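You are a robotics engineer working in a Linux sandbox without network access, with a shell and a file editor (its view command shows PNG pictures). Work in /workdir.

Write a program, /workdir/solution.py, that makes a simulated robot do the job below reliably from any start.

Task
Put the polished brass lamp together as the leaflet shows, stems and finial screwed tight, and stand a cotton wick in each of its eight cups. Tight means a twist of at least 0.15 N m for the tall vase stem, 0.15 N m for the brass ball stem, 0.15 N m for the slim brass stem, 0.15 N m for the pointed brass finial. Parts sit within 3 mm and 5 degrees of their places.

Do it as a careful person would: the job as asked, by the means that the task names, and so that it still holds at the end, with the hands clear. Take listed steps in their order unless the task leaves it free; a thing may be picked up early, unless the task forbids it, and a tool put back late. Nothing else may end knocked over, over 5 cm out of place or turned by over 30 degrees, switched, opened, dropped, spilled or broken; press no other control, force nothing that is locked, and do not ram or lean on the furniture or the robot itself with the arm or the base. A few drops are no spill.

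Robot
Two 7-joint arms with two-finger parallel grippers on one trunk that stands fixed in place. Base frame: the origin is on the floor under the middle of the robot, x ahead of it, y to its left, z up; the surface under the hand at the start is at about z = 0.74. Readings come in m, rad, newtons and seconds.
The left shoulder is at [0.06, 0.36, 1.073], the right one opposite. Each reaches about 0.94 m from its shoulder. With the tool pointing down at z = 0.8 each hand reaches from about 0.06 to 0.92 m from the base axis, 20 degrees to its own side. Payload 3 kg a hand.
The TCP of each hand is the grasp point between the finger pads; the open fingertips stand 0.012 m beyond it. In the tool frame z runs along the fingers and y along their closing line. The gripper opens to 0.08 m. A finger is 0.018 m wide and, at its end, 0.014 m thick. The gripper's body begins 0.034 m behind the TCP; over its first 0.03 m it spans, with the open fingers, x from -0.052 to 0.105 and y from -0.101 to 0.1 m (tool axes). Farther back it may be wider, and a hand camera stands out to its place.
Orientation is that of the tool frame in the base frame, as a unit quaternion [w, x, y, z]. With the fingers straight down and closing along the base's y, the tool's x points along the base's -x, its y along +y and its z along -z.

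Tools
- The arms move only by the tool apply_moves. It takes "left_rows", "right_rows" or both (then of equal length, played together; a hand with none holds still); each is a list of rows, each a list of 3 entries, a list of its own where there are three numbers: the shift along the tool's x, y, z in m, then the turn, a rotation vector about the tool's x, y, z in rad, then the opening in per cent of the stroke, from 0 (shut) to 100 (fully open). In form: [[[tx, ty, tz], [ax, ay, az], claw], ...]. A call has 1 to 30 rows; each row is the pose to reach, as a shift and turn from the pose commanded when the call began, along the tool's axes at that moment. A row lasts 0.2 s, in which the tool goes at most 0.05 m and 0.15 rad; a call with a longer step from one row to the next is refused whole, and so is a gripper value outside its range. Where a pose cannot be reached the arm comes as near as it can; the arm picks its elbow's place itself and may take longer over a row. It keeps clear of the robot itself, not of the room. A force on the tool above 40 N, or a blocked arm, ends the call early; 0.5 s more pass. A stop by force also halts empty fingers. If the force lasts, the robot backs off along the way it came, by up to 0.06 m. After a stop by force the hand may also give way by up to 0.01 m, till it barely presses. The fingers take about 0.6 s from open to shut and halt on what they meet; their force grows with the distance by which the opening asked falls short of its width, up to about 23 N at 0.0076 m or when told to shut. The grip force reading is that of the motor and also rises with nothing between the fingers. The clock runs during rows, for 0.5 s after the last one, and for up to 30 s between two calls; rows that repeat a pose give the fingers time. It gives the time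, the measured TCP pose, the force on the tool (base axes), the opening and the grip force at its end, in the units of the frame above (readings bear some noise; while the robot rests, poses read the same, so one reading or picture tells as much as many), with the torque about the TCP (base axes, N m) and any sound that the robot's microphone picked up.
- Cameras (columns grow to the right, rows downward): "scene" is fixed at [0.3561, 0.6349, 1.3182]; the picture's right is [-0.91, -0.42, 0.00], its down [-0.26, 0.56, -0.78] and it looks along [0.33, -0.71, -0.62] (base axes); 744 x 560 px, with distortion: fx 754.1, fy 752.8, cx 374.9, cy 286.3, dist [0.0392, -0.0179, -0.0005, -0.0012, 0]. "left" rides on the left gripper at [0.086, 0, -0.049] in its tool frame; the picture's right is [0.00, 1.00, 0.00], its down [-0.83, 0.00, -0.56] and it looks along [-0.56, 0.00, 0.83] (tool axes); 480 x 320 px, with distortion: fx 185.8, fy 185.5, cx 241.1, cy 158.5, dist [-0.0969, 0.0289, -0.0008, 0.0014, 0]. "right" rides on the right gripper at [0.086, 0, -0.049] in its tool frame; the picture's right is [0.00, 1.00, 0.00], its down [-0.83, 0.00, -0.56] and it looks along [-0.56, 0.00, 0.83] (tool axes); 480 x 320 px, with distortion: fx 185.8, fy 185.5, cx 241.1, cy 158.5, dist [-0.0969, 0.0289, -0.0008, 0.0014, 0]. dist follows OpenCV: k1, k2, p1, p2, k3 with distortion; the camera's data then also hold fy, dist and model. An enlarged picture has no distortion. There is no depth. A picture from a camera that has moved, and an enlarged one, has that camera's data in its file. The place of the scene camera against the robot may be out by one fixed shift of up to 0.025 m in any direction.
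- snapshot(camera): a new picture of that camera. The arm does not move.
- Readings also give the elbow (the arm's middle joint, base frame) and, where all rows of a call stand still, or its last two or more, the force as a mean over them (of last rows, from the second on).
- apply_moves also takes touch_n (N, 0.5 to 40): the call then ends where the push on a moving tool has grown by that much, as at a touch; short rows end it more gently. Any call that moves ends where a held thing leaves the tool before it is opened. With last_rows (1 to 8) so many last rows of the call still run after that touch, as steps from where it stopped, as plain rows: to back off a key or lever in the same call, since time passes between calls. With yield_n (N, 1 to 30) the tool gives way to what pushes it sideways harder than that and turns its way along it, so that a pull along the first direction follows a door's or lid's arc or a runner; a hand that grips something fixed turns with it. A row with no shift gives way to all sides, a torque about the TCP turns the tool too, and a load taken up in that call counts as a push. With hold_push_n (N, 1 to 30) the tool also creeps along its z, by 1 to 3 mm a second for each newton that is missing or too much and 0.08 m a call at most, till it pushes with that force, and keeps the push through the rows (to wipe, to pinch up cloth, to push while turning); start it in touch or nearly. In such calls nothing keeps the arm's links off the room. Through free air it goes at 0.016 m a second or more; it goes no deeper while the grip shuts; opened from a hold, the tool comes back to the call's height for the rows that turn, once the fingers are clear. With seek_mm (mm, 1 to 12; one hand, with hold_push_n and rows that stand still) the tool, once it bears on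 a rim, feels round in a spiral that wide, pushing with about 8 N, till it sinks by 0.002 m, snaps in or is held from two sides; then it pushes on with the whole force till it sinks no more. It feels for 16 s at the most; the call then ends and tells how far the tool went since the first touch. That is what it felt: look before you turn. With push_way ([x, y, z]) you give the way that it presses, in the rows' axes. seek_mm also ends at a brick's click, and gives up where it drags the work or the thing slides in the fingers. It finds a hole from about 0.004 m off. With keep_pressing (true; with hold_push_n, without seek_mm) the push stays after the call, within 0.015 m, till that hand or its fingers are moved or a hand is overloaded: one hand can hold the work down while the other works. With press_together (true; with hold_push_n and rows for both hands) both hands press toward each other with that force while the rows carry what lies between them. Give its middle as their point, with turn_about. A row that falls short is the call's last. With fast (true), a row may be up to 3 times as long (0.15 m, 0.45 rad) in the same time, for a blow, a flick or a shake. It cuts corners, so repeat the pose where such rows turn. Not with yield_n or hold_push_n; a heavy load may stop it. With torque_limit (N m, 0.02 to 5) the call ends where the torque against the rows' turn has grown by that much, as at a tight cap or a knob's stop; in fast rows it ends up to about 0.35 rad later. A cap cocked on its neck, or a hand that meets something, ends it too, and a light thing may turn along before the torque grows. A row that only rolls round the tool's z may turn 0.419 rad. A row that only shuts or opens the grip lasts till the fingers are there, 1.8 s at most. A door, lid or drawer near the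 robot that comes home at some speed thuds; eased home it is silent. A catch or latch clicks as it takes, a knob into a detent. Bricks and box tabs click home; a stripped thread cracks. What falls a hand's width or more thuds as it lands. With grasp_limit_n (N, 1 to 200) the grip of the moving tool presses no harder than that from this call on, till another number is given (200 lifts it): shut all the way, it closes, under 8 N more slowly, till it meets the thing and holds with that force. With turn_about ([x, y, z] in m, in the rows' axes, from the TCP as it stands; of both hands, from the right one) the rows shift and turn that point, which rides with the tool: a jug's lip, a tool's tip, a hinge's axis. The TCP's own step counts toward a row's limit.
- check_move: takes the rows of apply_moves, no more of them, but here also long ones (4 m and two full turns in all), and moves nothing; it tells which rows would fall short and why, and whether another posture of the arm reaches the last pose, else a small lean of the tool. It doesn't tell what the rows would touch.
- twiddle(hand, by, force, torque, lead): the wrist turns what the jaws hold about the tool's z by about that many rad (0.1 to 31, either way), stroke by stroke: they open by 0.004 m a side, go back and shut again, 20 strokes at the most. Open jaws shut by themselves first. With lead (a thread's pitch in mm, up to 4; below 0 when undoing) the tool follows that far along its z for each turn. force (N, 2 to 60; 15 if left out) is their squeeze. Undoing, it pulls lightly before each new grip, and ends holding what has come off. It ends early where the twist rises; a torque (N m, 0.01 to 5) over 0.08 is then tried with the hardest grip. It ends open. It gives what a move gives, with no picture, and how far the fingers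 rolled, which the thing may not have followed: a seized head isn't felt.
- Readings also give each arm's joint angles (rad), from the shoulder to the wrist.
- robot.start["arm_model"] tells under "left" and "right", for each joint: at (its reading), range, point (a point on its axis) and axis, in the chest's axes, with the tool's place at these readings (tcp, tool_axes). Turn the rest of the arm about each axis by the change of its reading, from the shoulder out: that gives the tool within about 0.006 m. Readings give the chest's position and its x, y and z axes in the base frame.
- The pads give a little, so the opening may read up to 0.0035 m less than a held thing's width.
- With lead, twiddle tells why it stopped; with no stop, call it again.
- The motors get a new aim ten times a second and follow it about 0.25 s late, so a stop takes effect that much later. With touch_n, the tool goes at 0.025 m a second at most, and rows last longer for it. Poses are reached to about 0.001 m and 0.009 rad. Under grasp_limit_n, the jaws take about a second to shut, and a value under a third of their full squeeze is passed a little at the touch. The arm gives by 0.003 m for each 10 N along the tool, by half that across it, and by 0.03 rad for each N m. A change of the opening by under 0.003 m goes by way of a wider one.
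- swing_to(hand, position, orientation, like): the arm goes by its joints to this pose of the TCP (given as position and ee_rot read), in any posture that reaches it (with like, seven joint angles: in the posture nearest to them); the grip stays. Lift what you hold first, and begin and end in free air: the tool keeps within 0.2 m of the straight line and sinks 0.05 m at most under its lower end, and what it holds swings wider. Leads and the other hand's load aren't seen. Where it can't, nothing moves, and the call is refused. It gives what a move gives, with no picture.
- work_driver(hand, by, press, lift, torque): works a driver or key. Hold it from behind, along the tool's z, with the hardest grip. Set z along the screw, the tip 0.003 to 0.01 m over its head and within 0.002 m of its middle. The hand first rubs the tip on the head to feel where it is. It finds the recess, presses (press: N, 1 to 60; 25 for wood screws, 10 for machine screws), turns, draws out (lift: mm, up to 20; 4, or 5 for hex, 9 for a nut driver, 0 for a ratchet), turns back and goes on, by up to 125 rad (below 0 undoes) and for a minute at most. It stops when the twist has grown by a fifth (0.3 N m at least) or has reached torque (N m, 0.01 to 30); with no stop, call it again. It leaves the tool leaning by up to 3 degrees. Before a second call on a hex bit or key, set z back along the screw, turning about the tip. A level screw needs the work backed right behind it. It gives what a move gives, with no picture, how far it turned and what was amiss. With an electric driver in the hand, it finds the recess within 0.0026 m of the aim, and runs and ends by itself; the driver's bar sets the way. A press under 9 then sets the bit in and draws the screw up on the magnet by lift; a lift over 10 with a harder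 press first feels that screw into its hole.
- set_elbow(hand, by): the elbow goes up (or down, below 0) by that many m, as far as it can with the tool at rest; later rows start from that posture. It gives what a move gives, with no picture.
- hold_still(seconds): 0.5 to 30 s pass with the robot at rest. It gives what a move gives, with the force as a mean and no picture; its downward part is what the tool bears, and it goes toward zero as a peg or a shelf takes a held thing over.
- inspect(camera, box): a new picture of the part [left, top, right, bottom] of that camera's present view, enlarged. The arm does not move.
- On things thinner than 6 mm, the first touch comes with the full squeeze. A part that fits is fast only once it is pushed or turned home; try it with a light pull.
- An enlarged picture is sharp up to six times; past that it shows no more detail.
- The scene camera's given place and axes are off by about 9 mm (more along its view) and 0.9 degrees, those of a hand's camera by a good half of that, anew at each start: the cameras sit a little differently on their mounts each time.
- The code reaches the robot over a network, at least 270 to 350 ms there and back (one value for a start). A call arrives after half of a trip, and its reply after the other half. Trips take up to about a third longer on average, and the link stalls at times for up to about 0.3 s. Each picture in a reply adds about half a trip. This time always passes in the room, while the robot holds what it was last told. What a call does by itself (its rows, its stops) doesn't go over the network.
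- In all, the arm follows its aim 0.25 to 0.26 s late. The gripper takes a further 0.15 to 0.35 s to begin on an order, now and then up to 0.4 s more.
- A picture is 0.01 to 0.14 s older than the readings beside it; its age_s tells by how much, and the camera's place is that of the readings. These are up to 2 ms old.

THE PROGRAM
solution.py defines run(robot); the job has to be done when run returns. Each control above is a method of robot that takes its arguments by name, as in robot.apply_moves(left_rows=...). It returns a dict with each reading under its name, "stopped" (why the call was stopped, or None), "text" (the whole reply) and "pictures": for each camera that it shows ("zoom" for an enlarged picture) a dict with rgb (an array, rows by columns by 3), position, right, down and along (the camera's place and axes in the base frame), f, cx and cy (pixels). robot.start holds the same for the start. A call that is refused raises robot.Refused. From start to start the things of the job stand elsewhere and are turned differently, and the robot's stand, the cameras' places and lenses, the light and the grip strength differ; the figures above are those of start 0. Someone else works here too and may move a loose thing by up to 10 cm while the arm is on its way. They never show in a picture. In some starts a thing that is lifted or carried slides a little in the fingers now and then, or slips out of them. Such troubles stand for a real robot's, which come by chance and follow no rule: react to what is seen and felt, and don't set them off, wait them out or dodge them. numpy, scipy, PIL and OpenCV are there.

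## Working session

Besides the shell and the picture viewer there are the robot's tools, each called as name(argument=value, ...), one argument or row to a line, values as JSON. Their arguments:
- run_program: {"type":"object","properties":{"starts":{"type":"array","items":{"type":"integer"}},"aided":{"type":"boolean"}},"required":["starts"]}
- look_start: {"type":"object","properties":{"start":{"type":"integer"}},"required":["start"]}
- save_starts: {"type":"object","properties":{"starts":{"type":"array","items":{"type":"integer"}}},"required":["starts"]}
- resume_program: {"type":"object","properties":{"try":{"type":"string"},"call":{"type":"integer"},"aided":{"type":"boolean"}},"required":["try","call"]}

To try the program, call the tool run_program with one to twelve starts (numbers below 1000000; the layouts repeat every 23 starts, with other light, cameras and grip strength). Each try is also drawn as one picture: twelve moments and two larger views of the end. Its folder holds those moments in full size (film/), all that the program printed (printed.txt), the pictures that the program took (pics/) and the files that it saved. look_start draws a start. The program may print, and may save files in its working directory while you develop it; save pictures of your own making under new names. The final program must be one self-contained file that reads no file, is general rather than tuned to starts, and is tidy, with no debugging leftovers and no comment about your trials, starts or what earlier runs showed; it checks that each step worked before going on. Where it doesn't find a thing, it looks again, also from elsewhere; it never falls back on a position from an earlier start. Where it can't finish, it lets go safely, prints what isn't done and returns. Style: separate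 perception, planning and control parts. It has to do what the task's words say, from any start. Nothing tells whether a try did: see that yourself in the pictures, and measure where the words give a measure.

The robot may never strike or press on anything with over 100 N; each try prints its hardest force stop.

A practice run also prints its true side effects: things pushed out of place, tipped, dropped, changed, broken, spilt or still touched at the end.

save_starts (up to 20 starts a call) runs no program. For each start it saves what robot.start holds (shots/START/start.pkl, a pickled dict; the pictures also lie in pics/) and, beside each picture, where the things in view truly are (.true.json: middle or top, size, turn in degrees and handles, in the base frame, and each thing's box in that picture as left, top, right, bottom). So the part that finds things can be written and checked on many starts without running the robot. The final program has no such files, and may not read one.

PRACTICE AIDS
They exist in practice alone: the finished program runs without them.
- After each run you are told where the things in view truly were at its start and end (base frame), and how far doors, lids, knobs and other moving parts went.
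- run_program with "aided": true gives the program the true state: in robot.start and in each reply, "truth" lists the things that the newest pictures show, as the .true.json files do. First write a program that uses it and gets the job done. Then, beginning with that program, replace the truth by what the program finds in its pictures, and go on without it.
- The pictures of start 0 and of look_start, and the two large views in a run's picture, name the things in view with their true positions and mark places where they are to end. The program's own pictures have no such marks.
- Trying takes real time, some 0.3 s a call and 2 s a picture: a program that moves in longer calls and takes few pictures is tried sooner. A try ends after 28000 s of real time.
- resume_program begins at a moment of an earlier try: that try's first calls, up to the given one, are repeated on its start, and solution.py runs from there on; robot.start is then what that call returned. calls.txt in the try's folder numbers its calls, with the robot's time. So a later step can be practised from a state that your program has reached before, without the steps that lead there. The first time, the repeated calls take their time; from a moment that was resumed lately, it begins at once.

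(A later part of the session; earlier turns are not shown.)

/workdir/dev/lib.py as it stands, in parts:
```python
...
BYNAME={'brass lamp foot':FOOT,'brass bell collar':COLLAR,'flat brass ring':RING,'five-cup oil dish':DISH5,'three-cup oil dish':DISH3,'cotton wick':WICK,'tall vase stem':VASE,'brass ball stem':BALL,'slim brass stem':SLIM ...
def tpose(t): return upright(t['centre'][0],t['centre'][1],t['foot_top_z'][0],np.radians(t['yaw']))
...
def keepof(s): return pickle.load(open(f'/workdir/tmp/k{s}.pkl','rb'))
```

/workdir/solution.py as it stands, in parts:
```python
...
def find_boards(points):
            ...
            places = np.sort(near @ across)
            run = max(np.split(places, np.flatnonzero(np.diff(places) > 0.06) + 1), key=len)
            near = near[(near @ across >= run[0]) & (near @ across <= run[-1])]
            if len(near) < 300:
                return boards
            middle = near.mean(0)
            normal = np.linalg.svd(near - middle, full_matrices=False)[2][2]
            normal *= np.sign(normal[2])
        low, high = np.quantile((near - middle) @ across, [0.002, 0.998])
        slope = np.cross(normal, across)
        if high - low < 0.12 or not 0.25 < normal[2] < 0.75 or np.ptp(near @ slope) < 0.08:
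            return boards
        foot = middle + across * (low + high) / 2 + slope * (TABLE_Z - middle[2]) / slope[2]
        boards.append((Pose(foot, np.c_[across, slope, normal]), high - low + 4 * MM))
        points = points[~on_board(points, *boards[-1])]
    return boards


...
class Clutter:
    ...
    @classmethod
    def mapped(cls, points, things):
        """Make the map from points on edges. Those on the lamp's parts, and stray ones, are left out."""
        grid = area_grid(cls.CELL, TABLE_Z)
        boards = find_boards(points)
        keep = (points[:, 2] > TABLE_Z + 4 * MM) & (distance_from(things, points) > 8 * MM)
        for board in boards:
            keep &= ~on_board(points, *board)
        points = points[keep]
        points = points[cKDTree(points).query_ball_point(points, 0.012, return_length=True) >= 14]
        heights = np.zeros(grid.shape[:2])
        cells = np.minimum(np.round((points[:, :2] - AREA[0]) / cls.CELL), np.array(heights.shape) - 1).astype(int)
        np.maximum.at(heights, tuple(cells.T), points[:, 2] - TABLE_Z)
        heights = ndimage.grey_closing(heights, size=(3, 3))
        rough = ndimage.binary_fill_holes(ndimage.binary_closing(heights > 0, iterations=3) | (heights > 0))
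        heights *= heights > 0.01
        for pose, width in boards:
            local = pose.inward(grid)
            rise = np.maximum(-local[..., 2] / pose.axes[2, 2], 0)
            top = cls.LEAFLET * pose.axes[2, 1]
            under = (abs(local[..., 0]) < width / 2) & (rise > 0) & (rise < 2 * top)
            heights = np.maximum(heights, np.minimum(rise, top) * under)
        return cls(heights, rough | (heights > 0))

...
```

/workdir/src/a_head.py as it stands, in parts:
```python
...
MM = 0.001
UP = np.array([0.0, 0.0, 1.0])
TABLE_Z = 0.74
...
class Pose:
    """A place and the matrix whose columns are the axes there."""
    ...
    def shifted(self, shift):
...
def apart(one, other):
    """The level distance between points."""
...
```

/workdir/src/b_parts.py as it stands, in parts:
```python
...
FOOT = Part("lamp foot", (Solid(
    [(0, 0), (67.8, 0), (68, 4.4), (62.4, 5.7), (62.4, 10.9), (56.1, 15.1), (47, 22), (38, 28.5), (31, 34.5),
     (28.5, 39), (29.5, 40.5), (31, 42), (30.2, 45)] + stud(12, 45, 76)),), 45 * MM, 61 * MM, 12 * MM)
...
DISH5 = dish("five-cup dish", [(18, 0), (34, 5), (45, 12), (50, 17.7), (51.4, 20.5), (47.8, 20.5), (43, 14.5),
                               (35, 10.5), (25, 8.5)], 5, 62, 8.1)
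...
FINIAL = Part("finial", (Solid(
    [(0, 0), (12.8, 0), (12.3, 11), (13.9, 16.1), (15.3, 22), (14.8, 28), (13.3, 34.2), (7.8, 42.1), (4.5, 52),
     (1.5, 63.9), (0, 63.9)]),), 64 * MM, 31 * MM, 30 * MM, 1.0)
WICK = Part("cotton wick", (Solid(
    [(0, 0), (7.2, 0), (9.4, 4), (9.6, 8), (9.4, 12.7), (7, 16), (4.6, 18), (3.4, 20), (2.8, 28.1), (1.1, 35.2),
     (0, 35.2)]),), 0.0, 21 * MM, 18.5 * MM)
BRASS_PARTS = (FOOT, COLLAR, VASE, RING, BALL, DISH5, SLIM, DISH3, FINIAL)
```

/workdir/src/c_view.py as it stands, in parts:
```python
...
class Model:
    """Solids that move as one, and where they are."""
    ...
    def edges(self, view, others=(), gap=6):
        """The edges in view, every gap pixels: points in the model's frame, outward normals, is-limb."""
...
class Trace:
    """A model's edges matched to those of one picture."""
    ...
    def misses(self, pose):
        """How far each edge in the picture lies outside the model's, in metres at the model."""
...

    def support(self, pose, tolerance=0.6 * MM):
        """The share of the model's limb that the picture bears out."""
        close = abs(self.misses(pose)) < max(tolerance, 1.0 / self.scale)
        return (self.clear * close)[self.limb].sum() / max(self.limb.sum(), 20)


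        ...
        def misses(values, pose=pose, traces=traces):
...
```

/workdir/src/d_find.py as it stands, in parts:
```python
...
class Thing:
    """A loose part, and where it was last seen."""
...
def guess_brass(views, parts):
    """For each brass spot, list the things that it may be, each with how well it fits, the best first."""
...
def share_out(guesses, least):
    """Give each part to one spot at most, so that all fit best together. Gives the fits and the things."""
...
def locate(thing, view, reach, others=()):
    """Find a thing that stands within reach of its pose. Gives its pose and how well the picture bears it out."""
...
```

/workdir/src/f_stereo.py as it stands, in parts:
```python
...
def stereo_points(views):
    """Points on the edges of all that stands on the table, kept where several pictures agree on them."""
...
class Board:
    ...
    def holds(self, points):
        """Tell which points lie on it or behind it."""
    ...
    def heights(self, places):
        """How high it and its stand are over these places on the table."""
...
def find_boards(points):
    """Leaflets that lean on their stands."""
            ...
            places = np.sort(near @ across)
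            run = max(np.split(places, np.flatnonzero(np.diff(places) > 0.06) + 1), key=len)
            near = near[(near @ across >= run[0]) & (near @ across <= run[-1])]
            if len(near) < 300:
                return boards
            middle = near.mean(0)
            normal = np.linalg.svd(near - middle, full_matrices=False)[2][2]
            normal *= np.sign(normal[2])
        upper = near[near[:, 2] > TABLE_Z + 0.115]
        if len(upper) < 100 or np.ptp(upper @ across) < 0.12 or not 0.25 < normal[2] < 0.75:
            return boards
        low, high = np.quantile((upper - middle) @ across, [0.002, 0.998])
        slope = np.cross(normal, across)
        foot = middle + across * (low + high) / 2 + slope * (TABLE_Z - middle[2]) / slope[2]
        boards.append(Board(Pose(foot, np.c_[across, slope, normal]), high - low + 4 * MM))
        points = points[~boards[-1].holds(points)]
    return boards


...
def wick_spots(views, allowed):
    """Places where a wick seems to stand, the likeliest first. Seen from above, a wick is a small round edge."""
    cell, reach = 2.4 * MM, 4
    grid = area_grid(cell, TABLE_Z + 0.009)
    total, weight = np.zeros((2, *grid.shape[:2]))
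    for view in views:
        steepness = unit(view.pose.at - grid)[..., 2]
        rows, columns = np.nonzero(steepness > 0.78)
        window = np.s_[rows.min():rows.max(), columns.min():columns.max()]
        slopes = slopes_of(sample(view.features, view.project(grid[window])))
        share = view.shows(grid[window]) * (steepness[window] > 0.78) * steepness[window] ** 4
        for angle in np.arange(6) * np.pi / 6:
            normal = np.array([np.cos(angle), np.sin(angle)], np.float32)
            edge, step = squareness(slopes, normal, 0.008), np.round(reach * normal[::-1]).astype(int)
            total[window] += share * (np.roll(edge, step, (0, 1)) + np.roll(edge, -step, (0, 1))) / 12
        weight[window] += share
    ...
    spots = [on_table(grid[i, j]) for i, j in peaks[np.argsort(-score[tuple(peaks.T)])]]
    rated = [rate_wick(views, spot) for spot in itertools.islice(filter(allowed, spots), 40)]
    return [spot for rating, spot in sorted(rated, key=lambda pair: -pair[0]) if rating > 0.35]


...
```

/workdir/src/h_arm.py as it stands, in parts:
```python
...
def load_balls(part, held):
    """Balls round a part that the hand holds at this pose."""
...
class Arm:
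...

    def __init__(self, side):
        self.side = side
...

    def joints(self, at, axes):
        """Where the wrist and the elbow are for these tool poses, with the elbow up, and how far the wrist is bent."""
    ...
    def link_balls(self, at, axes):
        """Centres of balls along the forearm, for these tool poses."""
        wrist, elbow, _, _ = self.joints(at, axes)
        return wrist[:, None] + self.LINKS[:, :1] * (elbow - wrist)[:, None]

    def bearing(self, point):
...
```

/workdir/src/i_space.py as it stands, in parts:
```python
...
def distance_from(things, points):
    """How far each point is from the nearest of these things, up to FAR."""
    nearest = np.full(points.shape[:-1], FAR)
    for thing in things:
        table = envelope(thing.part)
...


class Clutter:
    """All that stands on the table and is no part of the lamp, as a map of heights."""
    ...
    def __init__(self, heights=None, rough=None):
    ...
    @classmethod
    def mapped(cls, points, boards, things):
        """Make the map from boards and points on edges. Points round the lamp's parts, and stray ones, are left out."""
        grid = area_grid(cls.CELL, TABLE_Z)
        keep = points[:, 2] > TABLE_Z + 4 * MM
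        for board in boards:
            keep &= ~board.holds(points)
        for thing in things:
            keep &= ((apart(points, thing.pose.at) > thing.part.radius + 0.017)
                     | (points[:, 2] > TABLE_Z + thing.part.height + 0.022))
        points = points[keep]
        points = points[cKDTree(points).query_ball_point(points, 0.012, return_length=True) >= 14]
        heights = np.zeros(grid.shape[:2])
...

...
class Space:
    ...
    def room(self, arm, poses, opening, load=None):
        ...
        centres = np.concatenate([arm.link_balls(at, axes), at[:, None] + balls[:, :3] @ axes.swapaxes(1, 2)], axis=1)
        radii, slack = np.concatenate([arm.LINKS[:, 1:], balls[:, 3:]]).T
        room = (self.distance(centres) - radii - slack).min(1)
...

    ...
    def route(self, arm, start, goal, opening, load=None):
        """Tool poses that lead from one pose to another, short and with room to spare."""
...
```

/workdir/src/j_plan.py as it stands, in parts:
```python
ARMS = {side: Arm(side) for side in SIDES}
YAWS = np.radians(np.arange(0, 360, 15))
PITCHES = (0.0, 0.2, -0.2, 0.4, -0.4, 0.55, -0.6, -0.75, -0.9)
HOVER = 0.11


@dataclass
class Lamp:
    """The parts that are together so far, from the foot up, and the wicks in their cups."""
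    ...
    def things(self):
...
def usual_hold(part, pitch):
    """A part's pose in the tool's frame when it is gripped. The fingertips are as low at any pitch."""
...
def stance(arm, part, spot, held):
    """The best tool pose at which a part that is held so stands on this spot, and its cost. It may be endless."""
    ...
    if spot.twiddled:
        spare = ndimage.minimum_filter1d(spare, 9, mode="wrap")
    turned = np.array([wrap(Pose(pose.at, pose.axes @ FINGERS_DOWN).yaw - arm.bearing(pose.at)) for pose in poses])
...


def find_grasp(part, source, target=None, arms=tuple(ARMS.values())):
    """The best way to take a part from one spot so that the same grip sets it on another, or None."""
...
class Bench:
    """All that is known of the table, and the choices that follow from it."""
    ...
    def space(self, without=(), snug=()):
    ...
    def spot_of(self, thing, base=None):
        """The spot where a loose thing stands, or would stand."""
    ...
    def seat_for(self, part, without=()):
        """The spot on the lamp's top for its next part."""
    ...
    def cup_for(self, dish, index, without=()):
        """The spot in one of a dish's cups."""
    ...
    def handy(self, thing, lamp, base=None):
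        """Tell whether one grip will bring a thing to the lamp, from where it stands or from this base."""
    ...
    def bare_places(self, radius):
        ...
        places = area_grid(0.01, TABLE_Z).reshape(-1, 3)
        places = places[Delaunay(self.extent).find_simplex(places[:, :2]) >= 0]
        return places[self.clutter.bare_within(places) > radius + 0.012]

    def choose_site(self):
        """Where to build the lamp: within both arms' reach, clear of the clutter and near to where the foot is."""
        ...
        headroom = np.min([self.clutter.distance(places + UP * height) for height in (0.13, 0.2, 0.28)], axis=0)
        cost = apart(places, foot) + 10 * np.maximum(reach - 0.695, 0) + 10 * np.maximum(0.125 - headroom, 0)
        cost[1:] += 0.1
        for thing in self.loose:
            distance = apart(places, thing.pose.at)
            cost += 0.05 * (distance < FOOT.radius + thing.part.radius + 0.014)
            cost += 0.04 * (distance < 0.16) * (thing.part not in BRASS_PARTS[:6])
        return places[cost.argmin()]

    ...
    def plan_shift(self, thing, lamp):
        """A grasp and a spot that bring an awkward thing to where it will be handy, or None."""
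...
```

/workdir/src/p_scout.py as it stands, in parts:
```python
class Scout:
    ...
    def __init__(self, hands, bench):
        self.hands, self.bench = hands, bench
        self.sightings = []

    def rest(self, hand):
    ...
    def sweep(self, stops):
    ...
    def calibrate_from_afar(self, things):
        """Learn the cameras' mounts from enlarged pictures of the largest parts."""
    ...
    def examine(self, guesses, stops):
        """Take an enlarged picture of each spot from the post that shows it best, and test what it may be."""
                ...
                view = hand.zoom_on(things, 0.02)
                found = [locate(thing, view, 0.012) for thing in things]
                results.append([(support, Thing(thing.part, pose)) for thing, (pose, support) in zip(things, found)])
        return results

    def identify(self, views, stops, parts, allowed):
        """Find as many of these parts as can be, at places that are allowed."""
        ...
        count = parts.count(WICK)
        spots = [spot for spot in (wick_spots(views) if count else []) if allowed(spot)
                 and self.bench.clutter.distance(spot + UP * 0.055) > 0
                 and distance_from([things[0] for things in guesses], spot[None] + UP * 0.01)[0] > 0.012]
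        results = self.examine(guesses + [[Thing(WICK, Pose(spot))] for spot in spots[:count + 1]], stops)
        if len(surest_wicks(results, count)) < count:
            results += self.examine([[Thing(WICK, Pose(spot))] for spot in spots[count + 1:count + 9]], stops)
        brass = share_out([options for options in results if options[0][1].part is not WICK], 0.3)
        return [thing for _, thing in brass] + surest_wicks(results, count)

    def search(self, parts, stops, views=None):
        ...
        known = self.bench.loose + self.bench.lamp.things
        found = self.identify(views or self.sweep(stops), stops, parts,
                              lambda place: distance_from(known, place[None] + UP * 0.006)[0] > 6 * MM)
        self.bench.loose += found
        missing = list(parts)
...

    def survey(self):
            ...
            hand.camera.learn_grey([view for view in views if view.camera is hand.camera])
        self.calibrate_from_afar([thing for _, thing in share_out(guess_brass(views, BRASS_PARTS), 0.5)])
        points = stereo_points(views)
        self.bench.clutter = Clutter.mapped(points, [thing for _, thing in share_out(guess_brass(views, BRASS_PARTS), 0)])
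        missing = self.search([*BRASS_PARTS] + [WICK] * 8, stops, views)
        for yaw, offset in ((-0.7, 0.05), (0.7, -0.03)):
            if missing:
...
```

```bash
cd /workdir; python - <<'E'
p='src/f_stereo.py'; s=open(p).read()
s=s.replace('''        upper = near[near[:, 2] > TABLE_Z + 0.115]
        if len(upper) < 100 or np.ptp(upper @ across) < 0.12 or not 0.25 < normal[2] < 0.75:
            return boards
        low, high = np.quantile((upper - middle) @ across, [0.002, 0.998])
        slope = np.cross(normal, across)
''','''        low, high = np.quantile((near - middle) @ across, [0.002, 0.998])
        slope = np.cross(normal, across)
        if high - low < 0.12 or not 0.25 < normal[2] < 0.75 or np.ptp(near @ slope) < 0.05:
            return boards
''').replace("if rating > 0.35]","if rating > 0.4]").replace("filter(allowed, spots), 40)","filter(allowed, spots), 24)")
open(p,'w').write(s)
p='src/i_space.py'; s=open(p).read()
s=s.replace('''    def mapped(cls, points, boards, things):
        """Make the map from boards and points on edges.''','''    def mapped(cls, points, things):
        """Make the map from points on edges.''').replace('''        for board in boards:
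            keep &= ~board.holds(points)
        for thing''','''        for thing''').replace('''        points = points[keep]
''','''        boards = find_boards(points[keep])
        for board in boards:
            keep &= ~board.holds(points)
        points = points[keep]
''').replace(">= 14]",">= 18]")
open(p,'w').write(s)
p='src/c_view.py'; s=open(p).read()
s=s.replace('''    def support(self, pose, tolerance=0.6 * MM):
        """The share of the model's limb that the picture bears out."""
        close = abs(self.misses(pose)) < max(tolerance, 1.0 / self.scale)
        return (self.clear * close)[self.limb].sum() / max(self.limb.sum(), 20)
''','''    def support(self, pose):
        """The share of the model's limb that the picture bears out."""
        close = abs(self.misses(pose)) < max(0.6 * MM, 1.0 / self.scale)
        return (self.clear * close)[self.limb].sum() / max(self.limb.sum(), 20)

    def detail(self, pose):
        """How exactly the picture shows all the model's edges. This tells parts of like outline apart."""
        return (self.clear * np.exp(-(self.misses(pose) / (0.3 * MM)) ** 2)).sum() / max(len(self.clear), 20)
''')
open(p,'w').write(s)
p='src/p_scout.py'; s=open(p).read()
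s=s.replace('''                found = [locate(thing, view, 0.012) for thing in things]
                results.append([(support, Thing(thing.part, pose)) for thing, (pose, support) in zip(things, found)])
''','''                results.append([recognise(thing, view) for thing in things])
''')
a=s.index("        spots = [spot for spot in (wick_spots"); b=s.index("        results = self.examine(guesses +")
s=s[:a]+'''        brass = [things[0] for things in guesses]
        spots = wick_spots(views, lambda spot: allowed(spot) and not covered(spot, brass)) if count else []
'''+s[b:]
s=s.replace("spots[:count + 1]","spots[:count]").replace("spots[count + 1:count + 9]","spots[count:count + 6]").replace("is not WICK], 0.3)","is not WICK], 0.45)")
s=s.replace('''        found = self.identify(views or self.sweep(stops), stops, parts,
                              lambda place: distance_from(known, place[None] + UP * 0.006)[0] > 6 * MM)
''','''        views = views or self.sweep(stops)
        for view in views:
            view.blockers = [*view.blockers, *self.boards]
        found = self.identify(views, stops, parts, lambda place: not covered(place, known)
                              and not any(board.holds(place - UP * 0.03) for board in self.boards))
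''')
s=s.replace("        self.sightings = []\n","        self.sightings, self.boards = [], []\n")
s=s.replace('''        self.calibrate_from_afar([thing for _, thing in share_out(guess_brass(views, BRASS_PARTS), 0.5)])
        points = stereo_points(views)
        self.bench.clutter = Clutter.mapped(points, [thing for _, thing in share_out(guess_brass(views, BRASS_PARTS), 0)])
''','''        self.calibrate_from_afar([thing for _, thing in share_out(guess_brass(views, BRASS_PARTS), 0.5)])
        points = stereo_points(views)
        self.boards = find_boards(points[points[:, 2] > TABLE_Z + 0.115])
        self.bench.clutter = Clutter.mapped(points[points[:, 2] > TABLE_Z + 0.115], [])
''')
s=s.replace("and not any(board.holds(place - UP * 0.03) for board in self.boards))","and not any(board.heights(place) for board in self.boards))")
open(p,'w').write(s)
p='src/d_find.py'; s=open(p).read()
s+='''

def recognise(thing, view):
    """Tell how surely an enlarged picture shows this thing about where it is thought to be, and where it is."""
    pose, support = locate(thing, view, 0.012)
    if thing.part is not WICK:
        support *= 0.7 + 0.4 * Trace(view, Model(thing.part.solids, pose), MM).detail(pose)
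    return support, Thing(thing.part, pose)


def covered(place, things):
    return any(apart(place, thing.pose.at) < thing.part.solids[0].radius + 6 * MM for thing in things)
'''
s=s.replace("    pose, support = locate(thing, view, 0.012)\n    if thing.part is not WICK:\n        support *= 0.7 + 0.4 *","    pose, support = locate(thing, view, 0.012)\n    if thing.part is not WICK:\n        support *= 0.5 + 0.8 *")
open(p,'w').write(s)
E
cat > dev/t10.py <<'E'
exec(open('/workdir/dev/lib.py').read())
import time
def bench_of(s):
    K=keepof(s); V=K['views']; B=find_boards(K['points'][K['points'][:,2]>.855])
    for v in V: v.blockers=[*v.blockers,*B]
    br=[t for _,t in share_out(guess_brass(V,BRASS_PARTS),0)]
    th=br+[Thing(WICK,Pose(np.array(t['centre'][:2]+[t['foot_top_z'][0]]))) for t in K['truth'] if 'cotton' in t['name']]
    for t in br:
        for q in K['truth']:
            if BYNAME[q['name']] is t.part and not t.part.cups: t.pose=tpose(q)
    print(s,[(b.pose.at.round(3),round(b.width,3)) for b in find_boards(K['points'][np.all([apart(K['points'],t.pose.at)>t.part.radius+.017 for t in th],0)])])
    cl=Clutter.mapped(K['points'],th)
    foot=[t for t in th if t.part is FOOT]
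    pickle.dump(Bench(cl,[t for t in th if t.part is not FOOT],Lamp(foot),np.array([t.pose.at[:2] for t in th])),open(f'tmp/b{s}.pkl','wb'))
for s in (1,2,4,7,16,18): bench_of(s)
E
python dev/t10.py
cat > dev/t11.py <<'E'
exec(open('/workdir/dev/lib.py').read())
import time
def name(t): return t.part.name.split()[0 if t.part is not WICK else 1]+str(t.pose.at[:2].round(2))
for s in sys.argv[1:]:
    b=pickle.load(open(f'tmp/b{s}.pkl','rb')); t0=time.time()
    site=b.choose_site(); foot=b.lamp.parts[0]; print('==',s,'foot',foot.pose.at[:2],'site',site[:2])
    lamp=Lamp([Thing(FOOT,Pose(site))])
    for rnd in range(2):
      for t in sorted(b.loose,key=lambda t:apart(t.pose.at,site)):
        if not b.handy(t,lamp):
            p=b.plan_shift(t,lamp)
            print('  shift',name(t),p and (p[0].arm.side,p[0].pitch,round(p[0].cost,2),p[1].base[:2].round(2)))
            if p: t.pose=Pose(p[1].base)
      if rnd==0:
        g=find_grasp(FOOT,b.spot_of(foot),b.spot_of(foot,site)); print('  foot',g and (g.arm.side,g.pitch,round(g.cost,2)),round(time.time()-t0,1)); foot.pose=Pose(site)
    out=[]
    for part in BRASS_PARTS[1:]:
        t=next(t for t in b.loose if t.part is part); sp=b.seat_for(part,[t]); g=find_grasp(part,b.spot_of(t),sp)
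        out.append((part.name[:4],g and (g.arm.side[0],round(float(g.cost),1))))
        if g:
            held=usual_hold(part,0); c,pose=stance(g.arm,part,sp,held)
            b.space([t]).route(g.arm,g.pose.shifted(UP*HOVER),pose.shifted(UP*sp.lift),.03,load_balls(part,held))
        b.loose.remove(t); t.pose=Pose(sp.base); b.lamp.parts.append(t)
        if part in (DISH5,FINIAL):
            d=t if part is DISH5 else b.lamp.parts[-2]
            for i in range(len(d.part.cups)):
                for w in sorted([w for w in b.loose if w.part is WICK],key=lambda w:apart(w.pose.at,site)):
                    sp=b.cup_for(d,i,[w]); g=find_grasp(WICK,b.spot_of(w),sp)
                    if g: break
                out.append(g and (g.arm.side[0],g.pitch,round(float(g.cost),1)))
                if g:
                    held=usual_hold(WICK,g.pitch); c,pose=stance(g.arm,WICK,sp,held)
                    b.space([w]).route(g.arm,g.pose.shifted(UP*HOVER),pose.shifted(UP*sp.lift),.02,load_balls(WICK,held))
                    b.loose.remove(w); w.pose=Pose(sp.base); b.lamp.wicks.append(w)
    print('  ',out,round(time.time()-t0,1))
E
python dev/t11.py 1 2 4 7 16 18
```

```text
1 [(array([0.873, 0.022, 0.74 ]), np.float64(0.43)), (array([ 0.823, -0.503,  0.74 ]), np.float64(0.388))]
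2 [(array([ 0.925, -0.068,  0.74 ]), np.float64(0.431)), (array([ 0.875, -0.553,  0.74 ]), np.float64(0.29))]
4 [(array([ 0.773, -0.476,  0.74 ]), np.float64(0.432)), (array([0.823, 0.071, 0.74 ]), np.float64(0.43))]
7 [(array([ 0.82, -0.05,  0.74]), np.float64(0.432)), (array([ 0.773, -0.53 ,  0.74 ]), np.float64(0.342))]
16 [(array([ 0.822, -0.124,  0.74 ]), np.float64(0.437)), (array([ 0.772, -0.579,  0.74 ]), np.float64(0.242))]
18 [(array([0.815, 0.108, 0.74 ]), np.float64(0.437)), (array([ 0.774, -0.477,  0.74 ]), np.float64(0.437))]
== 1 foot [0.767 0.022] site [ 0.63 -0.03]
  shift tall[ 0.64 -0.02] ('left', 0.0, np.float64(0.4), array([0.64, 0.24]))
  shift wick[ 0.59 -0.01] ('right', 0.0, np.float64(0.63), array([ 0.6 , -0.22]))
  shift wick[ 0.59 -0.09] ('right', 0.0, np.float64(0.56), array([ 0.55, -0.16]))
  shift wick[0.61 0.06] ('right', 0.0, np.float64(0.44), array([0.57, 0.11]))
  shift wick[0.65 0.08] ('left', 0.0, np.float64(0.56), array([0.68, 0.12]))
  shift finial[0.53 0.04] ('right', 0.0, np.float64(0.47), array([ 0.78, -0.22]))
  shift wick[ 0.88 -0.24] None
  shift slim[0.85 0.32] ('left', 0.2, np.float64(0.71), array([0.79, 0.33]))
  foot ('right', 0.2, np.float64(0.68)) 19.2
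  shift wick[ 0.88 -0.24] None
   [('bell', ('r', 0.8)), ('tall', ('l', 0.4)), ('flat', ('l', 0.4)), ('ball', ('r', 0.4)), ('five', ('l', 0.5)), ('l', 0.2, 0.7), ('r', 0.2, 0.7), ('l', 0.2, 0.7), ('r', 0.2, 0.9), ('r', 0.0, 0.4), ('slim', ('l', 0.4)), ('thre', ('l', 0.4)), ('fini', ('r', 0.4)), ('r', 0.0, 0.7), ('r', -0.2, 0.8), ('r', -0.9, 2.7)] 35.1
== 2 foot [ 0.824 -0.047] site [ 0.55 -0.09]
  shift wick[ 0.64 -0.05] ('right', 0.4, np.float64(1.06), array([0.61, 0.12]))
  shift wick[ 0.64 -0.18] ('right', 0.0, np.float64(0.67), array([ 0.61, -0.31]))
  shift five-cup[0.82 0.12] None
  shift finial[ 0.89 -0.16] ('right', 0.55, np.float64(2.44), array([ 0.72, -0.3 ]))
  foot ('right', 0.4, np.float64(0.99)) 11.8
  shift five-cup[0.82 0.12] ('left', 0.2, np.float64(0.75), array([0.8 , 0.12]))
   [('bell', ('r', 0.5)), ('tall', ('r', 0.4)), ('flat', ('r', 0.3)), ('ball', ('r', 0.4)), ('five', ('l', 1.0)), ('r', 0.2, 0.7), ('l', 0.0, 1.1), ('r', 0.0, 0.3), ('r', 0.0, 0.5), ('r', 0.0, 0.4), ('slim', ('l', 0.4)), ('thre', ('l', 0.4)), ('fini', ('r', 0.4)), ('r', 0.0, 0.7), ('r', 0.0, 0.8), ('r', -0.2, 1.1)] 28.3
== 4 foot [0.654 0.044] site [0.64 0.02]
  shift finial[0.53 0.07] ('left', 0.0, np.float64(0.33), array([0.43, 0.09]))
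  shift wick[0.75 0.08] ('left', 0.0, np.float64(0.68), array([0.6 , 0.29]))
  shift wick[0.77 0.12] ('left', 0.0, np.float64(0.59), array([0.74, 0.37]))
  shift slim[0.85 0.35] ('left', 0.2, np.float64(0.68), array([0.68, 0.37]))
  foot ('left', 0.0, np.float64(0.41)) 13.2
   [('bell', ('l', 0.4)), ('tall', ('r', 0.4)), ('flat', ('l', 0.4)), ('ball', ('r', 0.4)), ('five', ('l', 0.4)), ('l', 0.0, 0.4), ('r', 0.0, 1.1), ('r', 0.0, 0.4), ('l', 0.0, 0.4), ('r', 0.0, 0.7), ('slim', ('l', 0.4)), ('thre', ('l', 0.5)), ('fini', ('l', 0.4)), ('r', 0.0, 1.4), ('l', 0.0, 1.1), ('l', 0.0, 0.8)] 28.1
== 7 foot [ 0.612 -0.046] site [ 0.612 -0.046]
  shift wick[ 0.73 -0.07] ('right', 0.0, np.float64(0.41), array([ 0.62, -0.27]))
  shift wick[0.74 0.01] ('left', 0.0, np.float64(0.98), array([0.59, 0.23]))
  shift wick[ 0.88 -0.3 ] None
  shift ball[ 0.73 -0.44] ('right', -0.2, np.float64(1.91), array([ 0.61, -0.36]))
  foot ('right', 0.0, np.float64(0.38)) 12.5
  shift wick[ 0.88 -0.3 ] None
   [('bell', ('r', 0.4)), ('tall', ('l', 0.4)), ('flat', ('r', 0.5)), ('ball', ('r', 0.5)), ('five', ('l', 0.4)), ('l', 0.2, 1.2), ('r', 0.2, 0.8), ('l', 0.0, 0.4), ('r', 0.2, 1.4), ('r', 0.0, 0.4), ('slim', ('l', 0.4)), ('thre', ('l', 0.4)), ('fini', ('r', 0.3)), ('l', 0.0, 0.7), ('r', -0.2, 1.7), None] 28.1
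== 16 foot [ 0.703 -0.094] site [0.64 0.  ]
  shift tall[ 0.57 -0.04] ('right', 0.0, np.float64(0.34), array([ 0.52, -0.19]))
  shift five-cup[0.71 0.07] None
  shift wick[ 0.8 -0. ] ('right', 0.4, np.float64(1.97), array([ 0.73, -0.2 ]))
  shift wick[ 0.74 -0.5 ] None
  foot ('right', 0.0, np.float64(0.43)) 9.6
  shift five-cup[0.71 0.07] None
  shift wick[ 0.74 -0.5 ] NoneTraceback (most recent call last):
  File "/workdir/dev/t11.py", line 22, in <module>
    b.space([t]).route(g.arm,g.pose.shifted(UP*HOVER),pose.shifted(UP*sp.lift),.03,load_balls(part,held))
    ~~~~~~~~~~~~~~~~~~^^^^^^^^^^^^^^^^^^^^^^^^^^^^^^^^^^^^^^^^^^^^^^^^^^^^^^^^^^^^^^^^^^^^^^^^^^^^^^^^^^^
  File "/workdir/src/i_space.py", line 150, in route
    raise NoWay(f"the {arm.side} arm finds no free way")
NoWay: the left arm finds no free way
```

```bash
cd /workdir; python - <<'E'
p='src/h_arm.py'; s=open(p).read()
a=s.index("    LINKS = "); b=s.index("    def __init__(self, side)")
s=s[:a]+'''    FOREARM = np.array([(share, aside, 0.057, 0.01) for share in (0.0, 0.15, 0.3, 0.45) for aside in (-0.065, 0, 0.065)]
                       + [(share, 0, 0.075, 0.01) for share in (0.6, 0.8, 1.0)])

'''+s[b:]
s=s.replace('''        wrist, elbow, _, _ = self.joints(at, axes)
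        return wrist[:, None] + self.LINKS[:, :1] * (elbow - wrist)[:, None]
''','''        wrist, elbow, hinge, _ = self.joints(at, axes)
        return wrist[:, None] + self.FOREARM[:, :1] * (elbow - wrist)[:, None] + self.FOREARM[:, 1:2] * hinge[:, None]
''')
open(p,'w').write(s)
p='src/i_space.py'; s=open(p).read()
s=s.replace("arm.LINKS[:, 1:]","arm.FOREARM[:, 2:]").replace("arm.LINKS","arm.FOREARM")
open(p,'w').write(s)
p='src/j_plan.py'; s=open(p).read()
s=s.replace("YAWS = np.radians(np.arange(0, 360, 15))","YAWS = np.radians(np.arange(0, 360, 10))").replace("minimum_filter1d(spare, 9,","minimum_filter1d(spare, 11,")
s=s.replace('''        places = places[Delaunay(self.extent).find_simplex(places[:, :2]) >= 0]
''','''        hull = Delaunay(np.r_[self.extent, np.minimum(self.extent, (NEAREST, np.inf))])
        places = places[hull.find_simplex(places[:, :2]) >= 0]
''').replace("HOVER = 0.11\n","HOVER = 0.11\nNEAREST = 0.42\n")
s=s.replace('''        cost = apart(places, foot) + 10 * np.maximum(reach - 0.695, 0) + 10 * np.maximum(0.125 - headroom, 0)
        cost[1:] += 0.1
        for thing in self.loose:
            distance = apart(places, thing.pose.at)
            cost += 0.05 * (distance < FOOT.radius + thing.part.radius + 0.014)
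            cost += 0.04 * (distance < 0.16) * (thing.part not in BRASS_PARTS[:6])
''','''        cost = 8 * apart(places, foot) + 80 * np.maximum(reach - 0.695, 0) + 80 * np.maximum(0.125 - headroom, 0)
        cost[1:] += 1.5
        for thing in self.loose:
            distance = apart(places, thing.pose.at)
            in_the_way = distance < FOOT.radius + thing.part.radius + 0.014
            in_the_shade = (distance < 0.145) & (thing.part not in BRASS_PARTS[:6])
            cost += np.maximum(in_the_way * (3 if thing.part.cups else 1.2), in_the_shade)
''')
open(p,'w').write(s)
E
python dev/t11.py 1 2 4 7 16 18 | sed 's/np.float64//g; s/array//g'
```

```text
== 1 foot [0.767 0.022] site [0.49 0.18]
  shift finial[0.53 0.04] ('left', 0.0, (0.34), ([ 0.42, -0.07]))
  shift wick[0.61 0.06] ('right', -0.2, (1.02), ([0.62, 0.03]))
  shift wick[0.65 0.08] ('left', 0.0, (0.91), ([ 0.67, -0.08]))
  shift ball[ 0.65 -0.17] ('right', 0.0, (0.36), ([ 0.61, -0.17]))
  shift slim[0.85 0.32] ('left', 0.2, (0.71), ([0.79, 0.33]))
  shift wick[ 0.47 -0.21] ('right', 0.0, (0.5), ([ 0.42, -0.17]))
  shift wick[ 0.55 -0.21] ('right', 0.0, (0.65), ([ 0.54, -0.17]))
  shift wick[ 0.75 -0.17] ('right', 0.0, (0.48), ([ 0.68, -0.14]))
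  shift wick[ 0.88 -0.24] ('right', -0.9, (3.13), ([ 0.55, -0.12]))
  foot ('left', 0.2, (0.72)) 59.5
   [('bell', ('l', 0.4)), ('tall', ('l', 0.4)), ('flat', ('l', 0.4)), ('ball', ('l', 0.8)), ('five', ('l', 0.4)), ('l', -0.4, 1.1), ('l', -0.4, 0.8), ('l', -0.2, 0.6), ('l', 0.0, 0.4), ('r', 0.0, 0.4), ('slim', ('l', 0.4)), ('thre', ('l', 0.8)), ('fini', ('l', 0.5)), ('l', 0.0, 1.1), ('l', 0.0, 1.4), ('r', 0.0, 0.9)] 84.9
== 2 foot [ 0.824 -0.047] site [ 0.5  -0.09]
  shift five-cup[0.82 0.12] ('left', 0.2, (0.73), ([0.49, 0.13]))
  shift finial[ 0.89 -0.16] ('right', 0.55, (2.21), ([ 0.72, -0.3 ]))
  foot ('right', 0.4, (0.97)) 12.5
   [('bell', ('r', 0.4)), ('tall', ('r', 0.4)), ('flat', ('r', 0.4)), ('ball', ('r', 0.4)), ('five', ('l', 0.3)), ('r', -0.75, 1.5), ('r', -0.6, 1.2), ('r', 0.4, 1.0), ('r', 0.0, 0.7), ('r', 0.0, 0.3), ('slim', ('l', 0.4)), ('thre', ('l', 0.4)), ('fini', ('r', 0.4)), ('r', -0.2, 0.7), ('r', -0.2, 1.3), ('r', 0.0, 1.0)] 34.0
== 4 foot [0.654 0.044] site [0.62 0.01]
  shift finial[0.53 0.07] ('left', 0.0, (0.36), ([0.43, 0.12]))
  shift wick[0.75 0.08] ('left', 0.0, (0.83), ([0.6 , 0.29]))
  shift wick[0.77 0.12] ('left', 0.0, (0.56), ([0.74, 0.37]))
  shift slim[0.85 0.35] ('left', 0.2, (0.68), ([0.68, 0.37]))
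  foot ('left', 0.0, (0.41)) 16.7
   [('bell', ('l', 0.4)), ('tall', ('r', 0.4)), ('flat', ('l', 0.4)), ('ball', ('r', 0.4)), ('five', ('l', 0.4)), ('l', 0.0, 0.4), ('r', 0.0, 1.1), ('l', 0.0, 0.4), ('r', 0.0, 0.3), ('r', 0.0, 0.7), ('slim', ('l', 0.4)), ('thre', ('l', 0.5)), ('fini', ('l', 0.4)), ('r', 0.0, 1.4), ('l', 0.0, 1.0), ('l', 0.0, 0.8)] 37.6
== 7 foot [ 0.612 -0.046] site [ 0.612 -0.046]
  shift wick[ 0.73 -0.07] ('right', 0.0, (0.41), ([ 0.62, -0.27]))
  shift wick[0.74 0.01] ('left', 0.0, (0.93), ([0.59, 0.23]))
  shift wick[ 0.74 -0.17] ('right', 0.0, (0.68), ([ 0.62, -0.32]))
  shift wick[ 0.88 -0.3 ] None
  shift ball[ 0.73 -0.44] ('right', -0.2, (1.91), ([ 0.59, -0.38]))
  foot ('right', 0.0, (0.38)) 19.5
  shift wick[ 0.88 -0.3 ] None
   [('bell', ('l', 0.4)), ('tall', ('l', 0.4)), ('flat', ('r', 0.5)), ('ball', ('r', 0.7)), ('five', ('l', 0.4)), ('l', 0.2, 1.2), ('r', 0.2, 0.8), ('l', 0.0, 0.4), ('r', 0.0, 0.4), ('r', 0.0, 0.5), ('slim', ('l', 0.4)), ('thre', ('l', 0.4)), ('fini', ('r', 0.3)), ('l', 0.0, 0.7), ('r', -0.2, 1.7), None] 39.3
== 16 foot [ 0.703 -0.094] site [0.44 0.15]
  shift three-cup[0.58 0.23] None
  foot ('right', 0.0, (0.41)) 16.3
  shift three-cup[0.58 0.23] ('left', 0.0, (0.64), ([ 0.67, -0.11]))
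   [('bell', ('l', 0.5)), ('tall', ('l', 0.3)), ('flat', ('r', 0.5)), ('ball', ('r', 0.3)), ('five', ('l', 0.4)), ('l', 0.0, 0.4), ('l', 0.0, 0.4), None, ('r', 0.4, 1.2), ('r', 0.0, 0.3), ('slim', ('l', 1.2)), ('thre', ('r', 0.4)), ('fini', ('r', 0.3)), ('r', 0.0, 0.7), None, ('r', 0.4, 1.2)] 38.7
== 18 foot [0.638 0.091] site [0.42 0.23]
  shift wick[0.74 0.13] ('left', 0.0, (0.62), ([0.58, 0.  ]))
  shift flat[ 0.52 -0.2 ] ('right', 0.0, (0.3), ([ 0.52, -0.16]))
  shift wick[ 0.59 -0.2 ] ('right', 0.0, (0.74), ([ 0.56, -0.1 ]))
  shift wick[ 0.65 -0.2 ] ('right', 0.0, (0.75), ([ 0.72, -0.16]))
  shift slim[0.93 0.36] None
  shift wick[ 0.71 -0.35] None
  foot ('left', 0.0, (0.38)) 57.2
  shift slim[0.93 0.36] None
  shift wick[ 0.71 -0.35] None
   [('bell', ('l', 0.5)), ('tall', ('l', 0.8)), ('flat', ('l', 0.4)), ('ball', ('l', 0.3)), ('five', ('l', 0.3)), ('l', -0.75, 1.3), ('l', -0.2, 0.6), ('l', 0.0, 0.5), ('l', 0.0, 0.3), ('l', 0.0, 0.4), ('slim', None), ('thre', ('l', 0.3)), ('fini', ('l', 0.8)), ('l', -0.2, 0.7), ('l', -0.75, 2.3), None] 80.5
```

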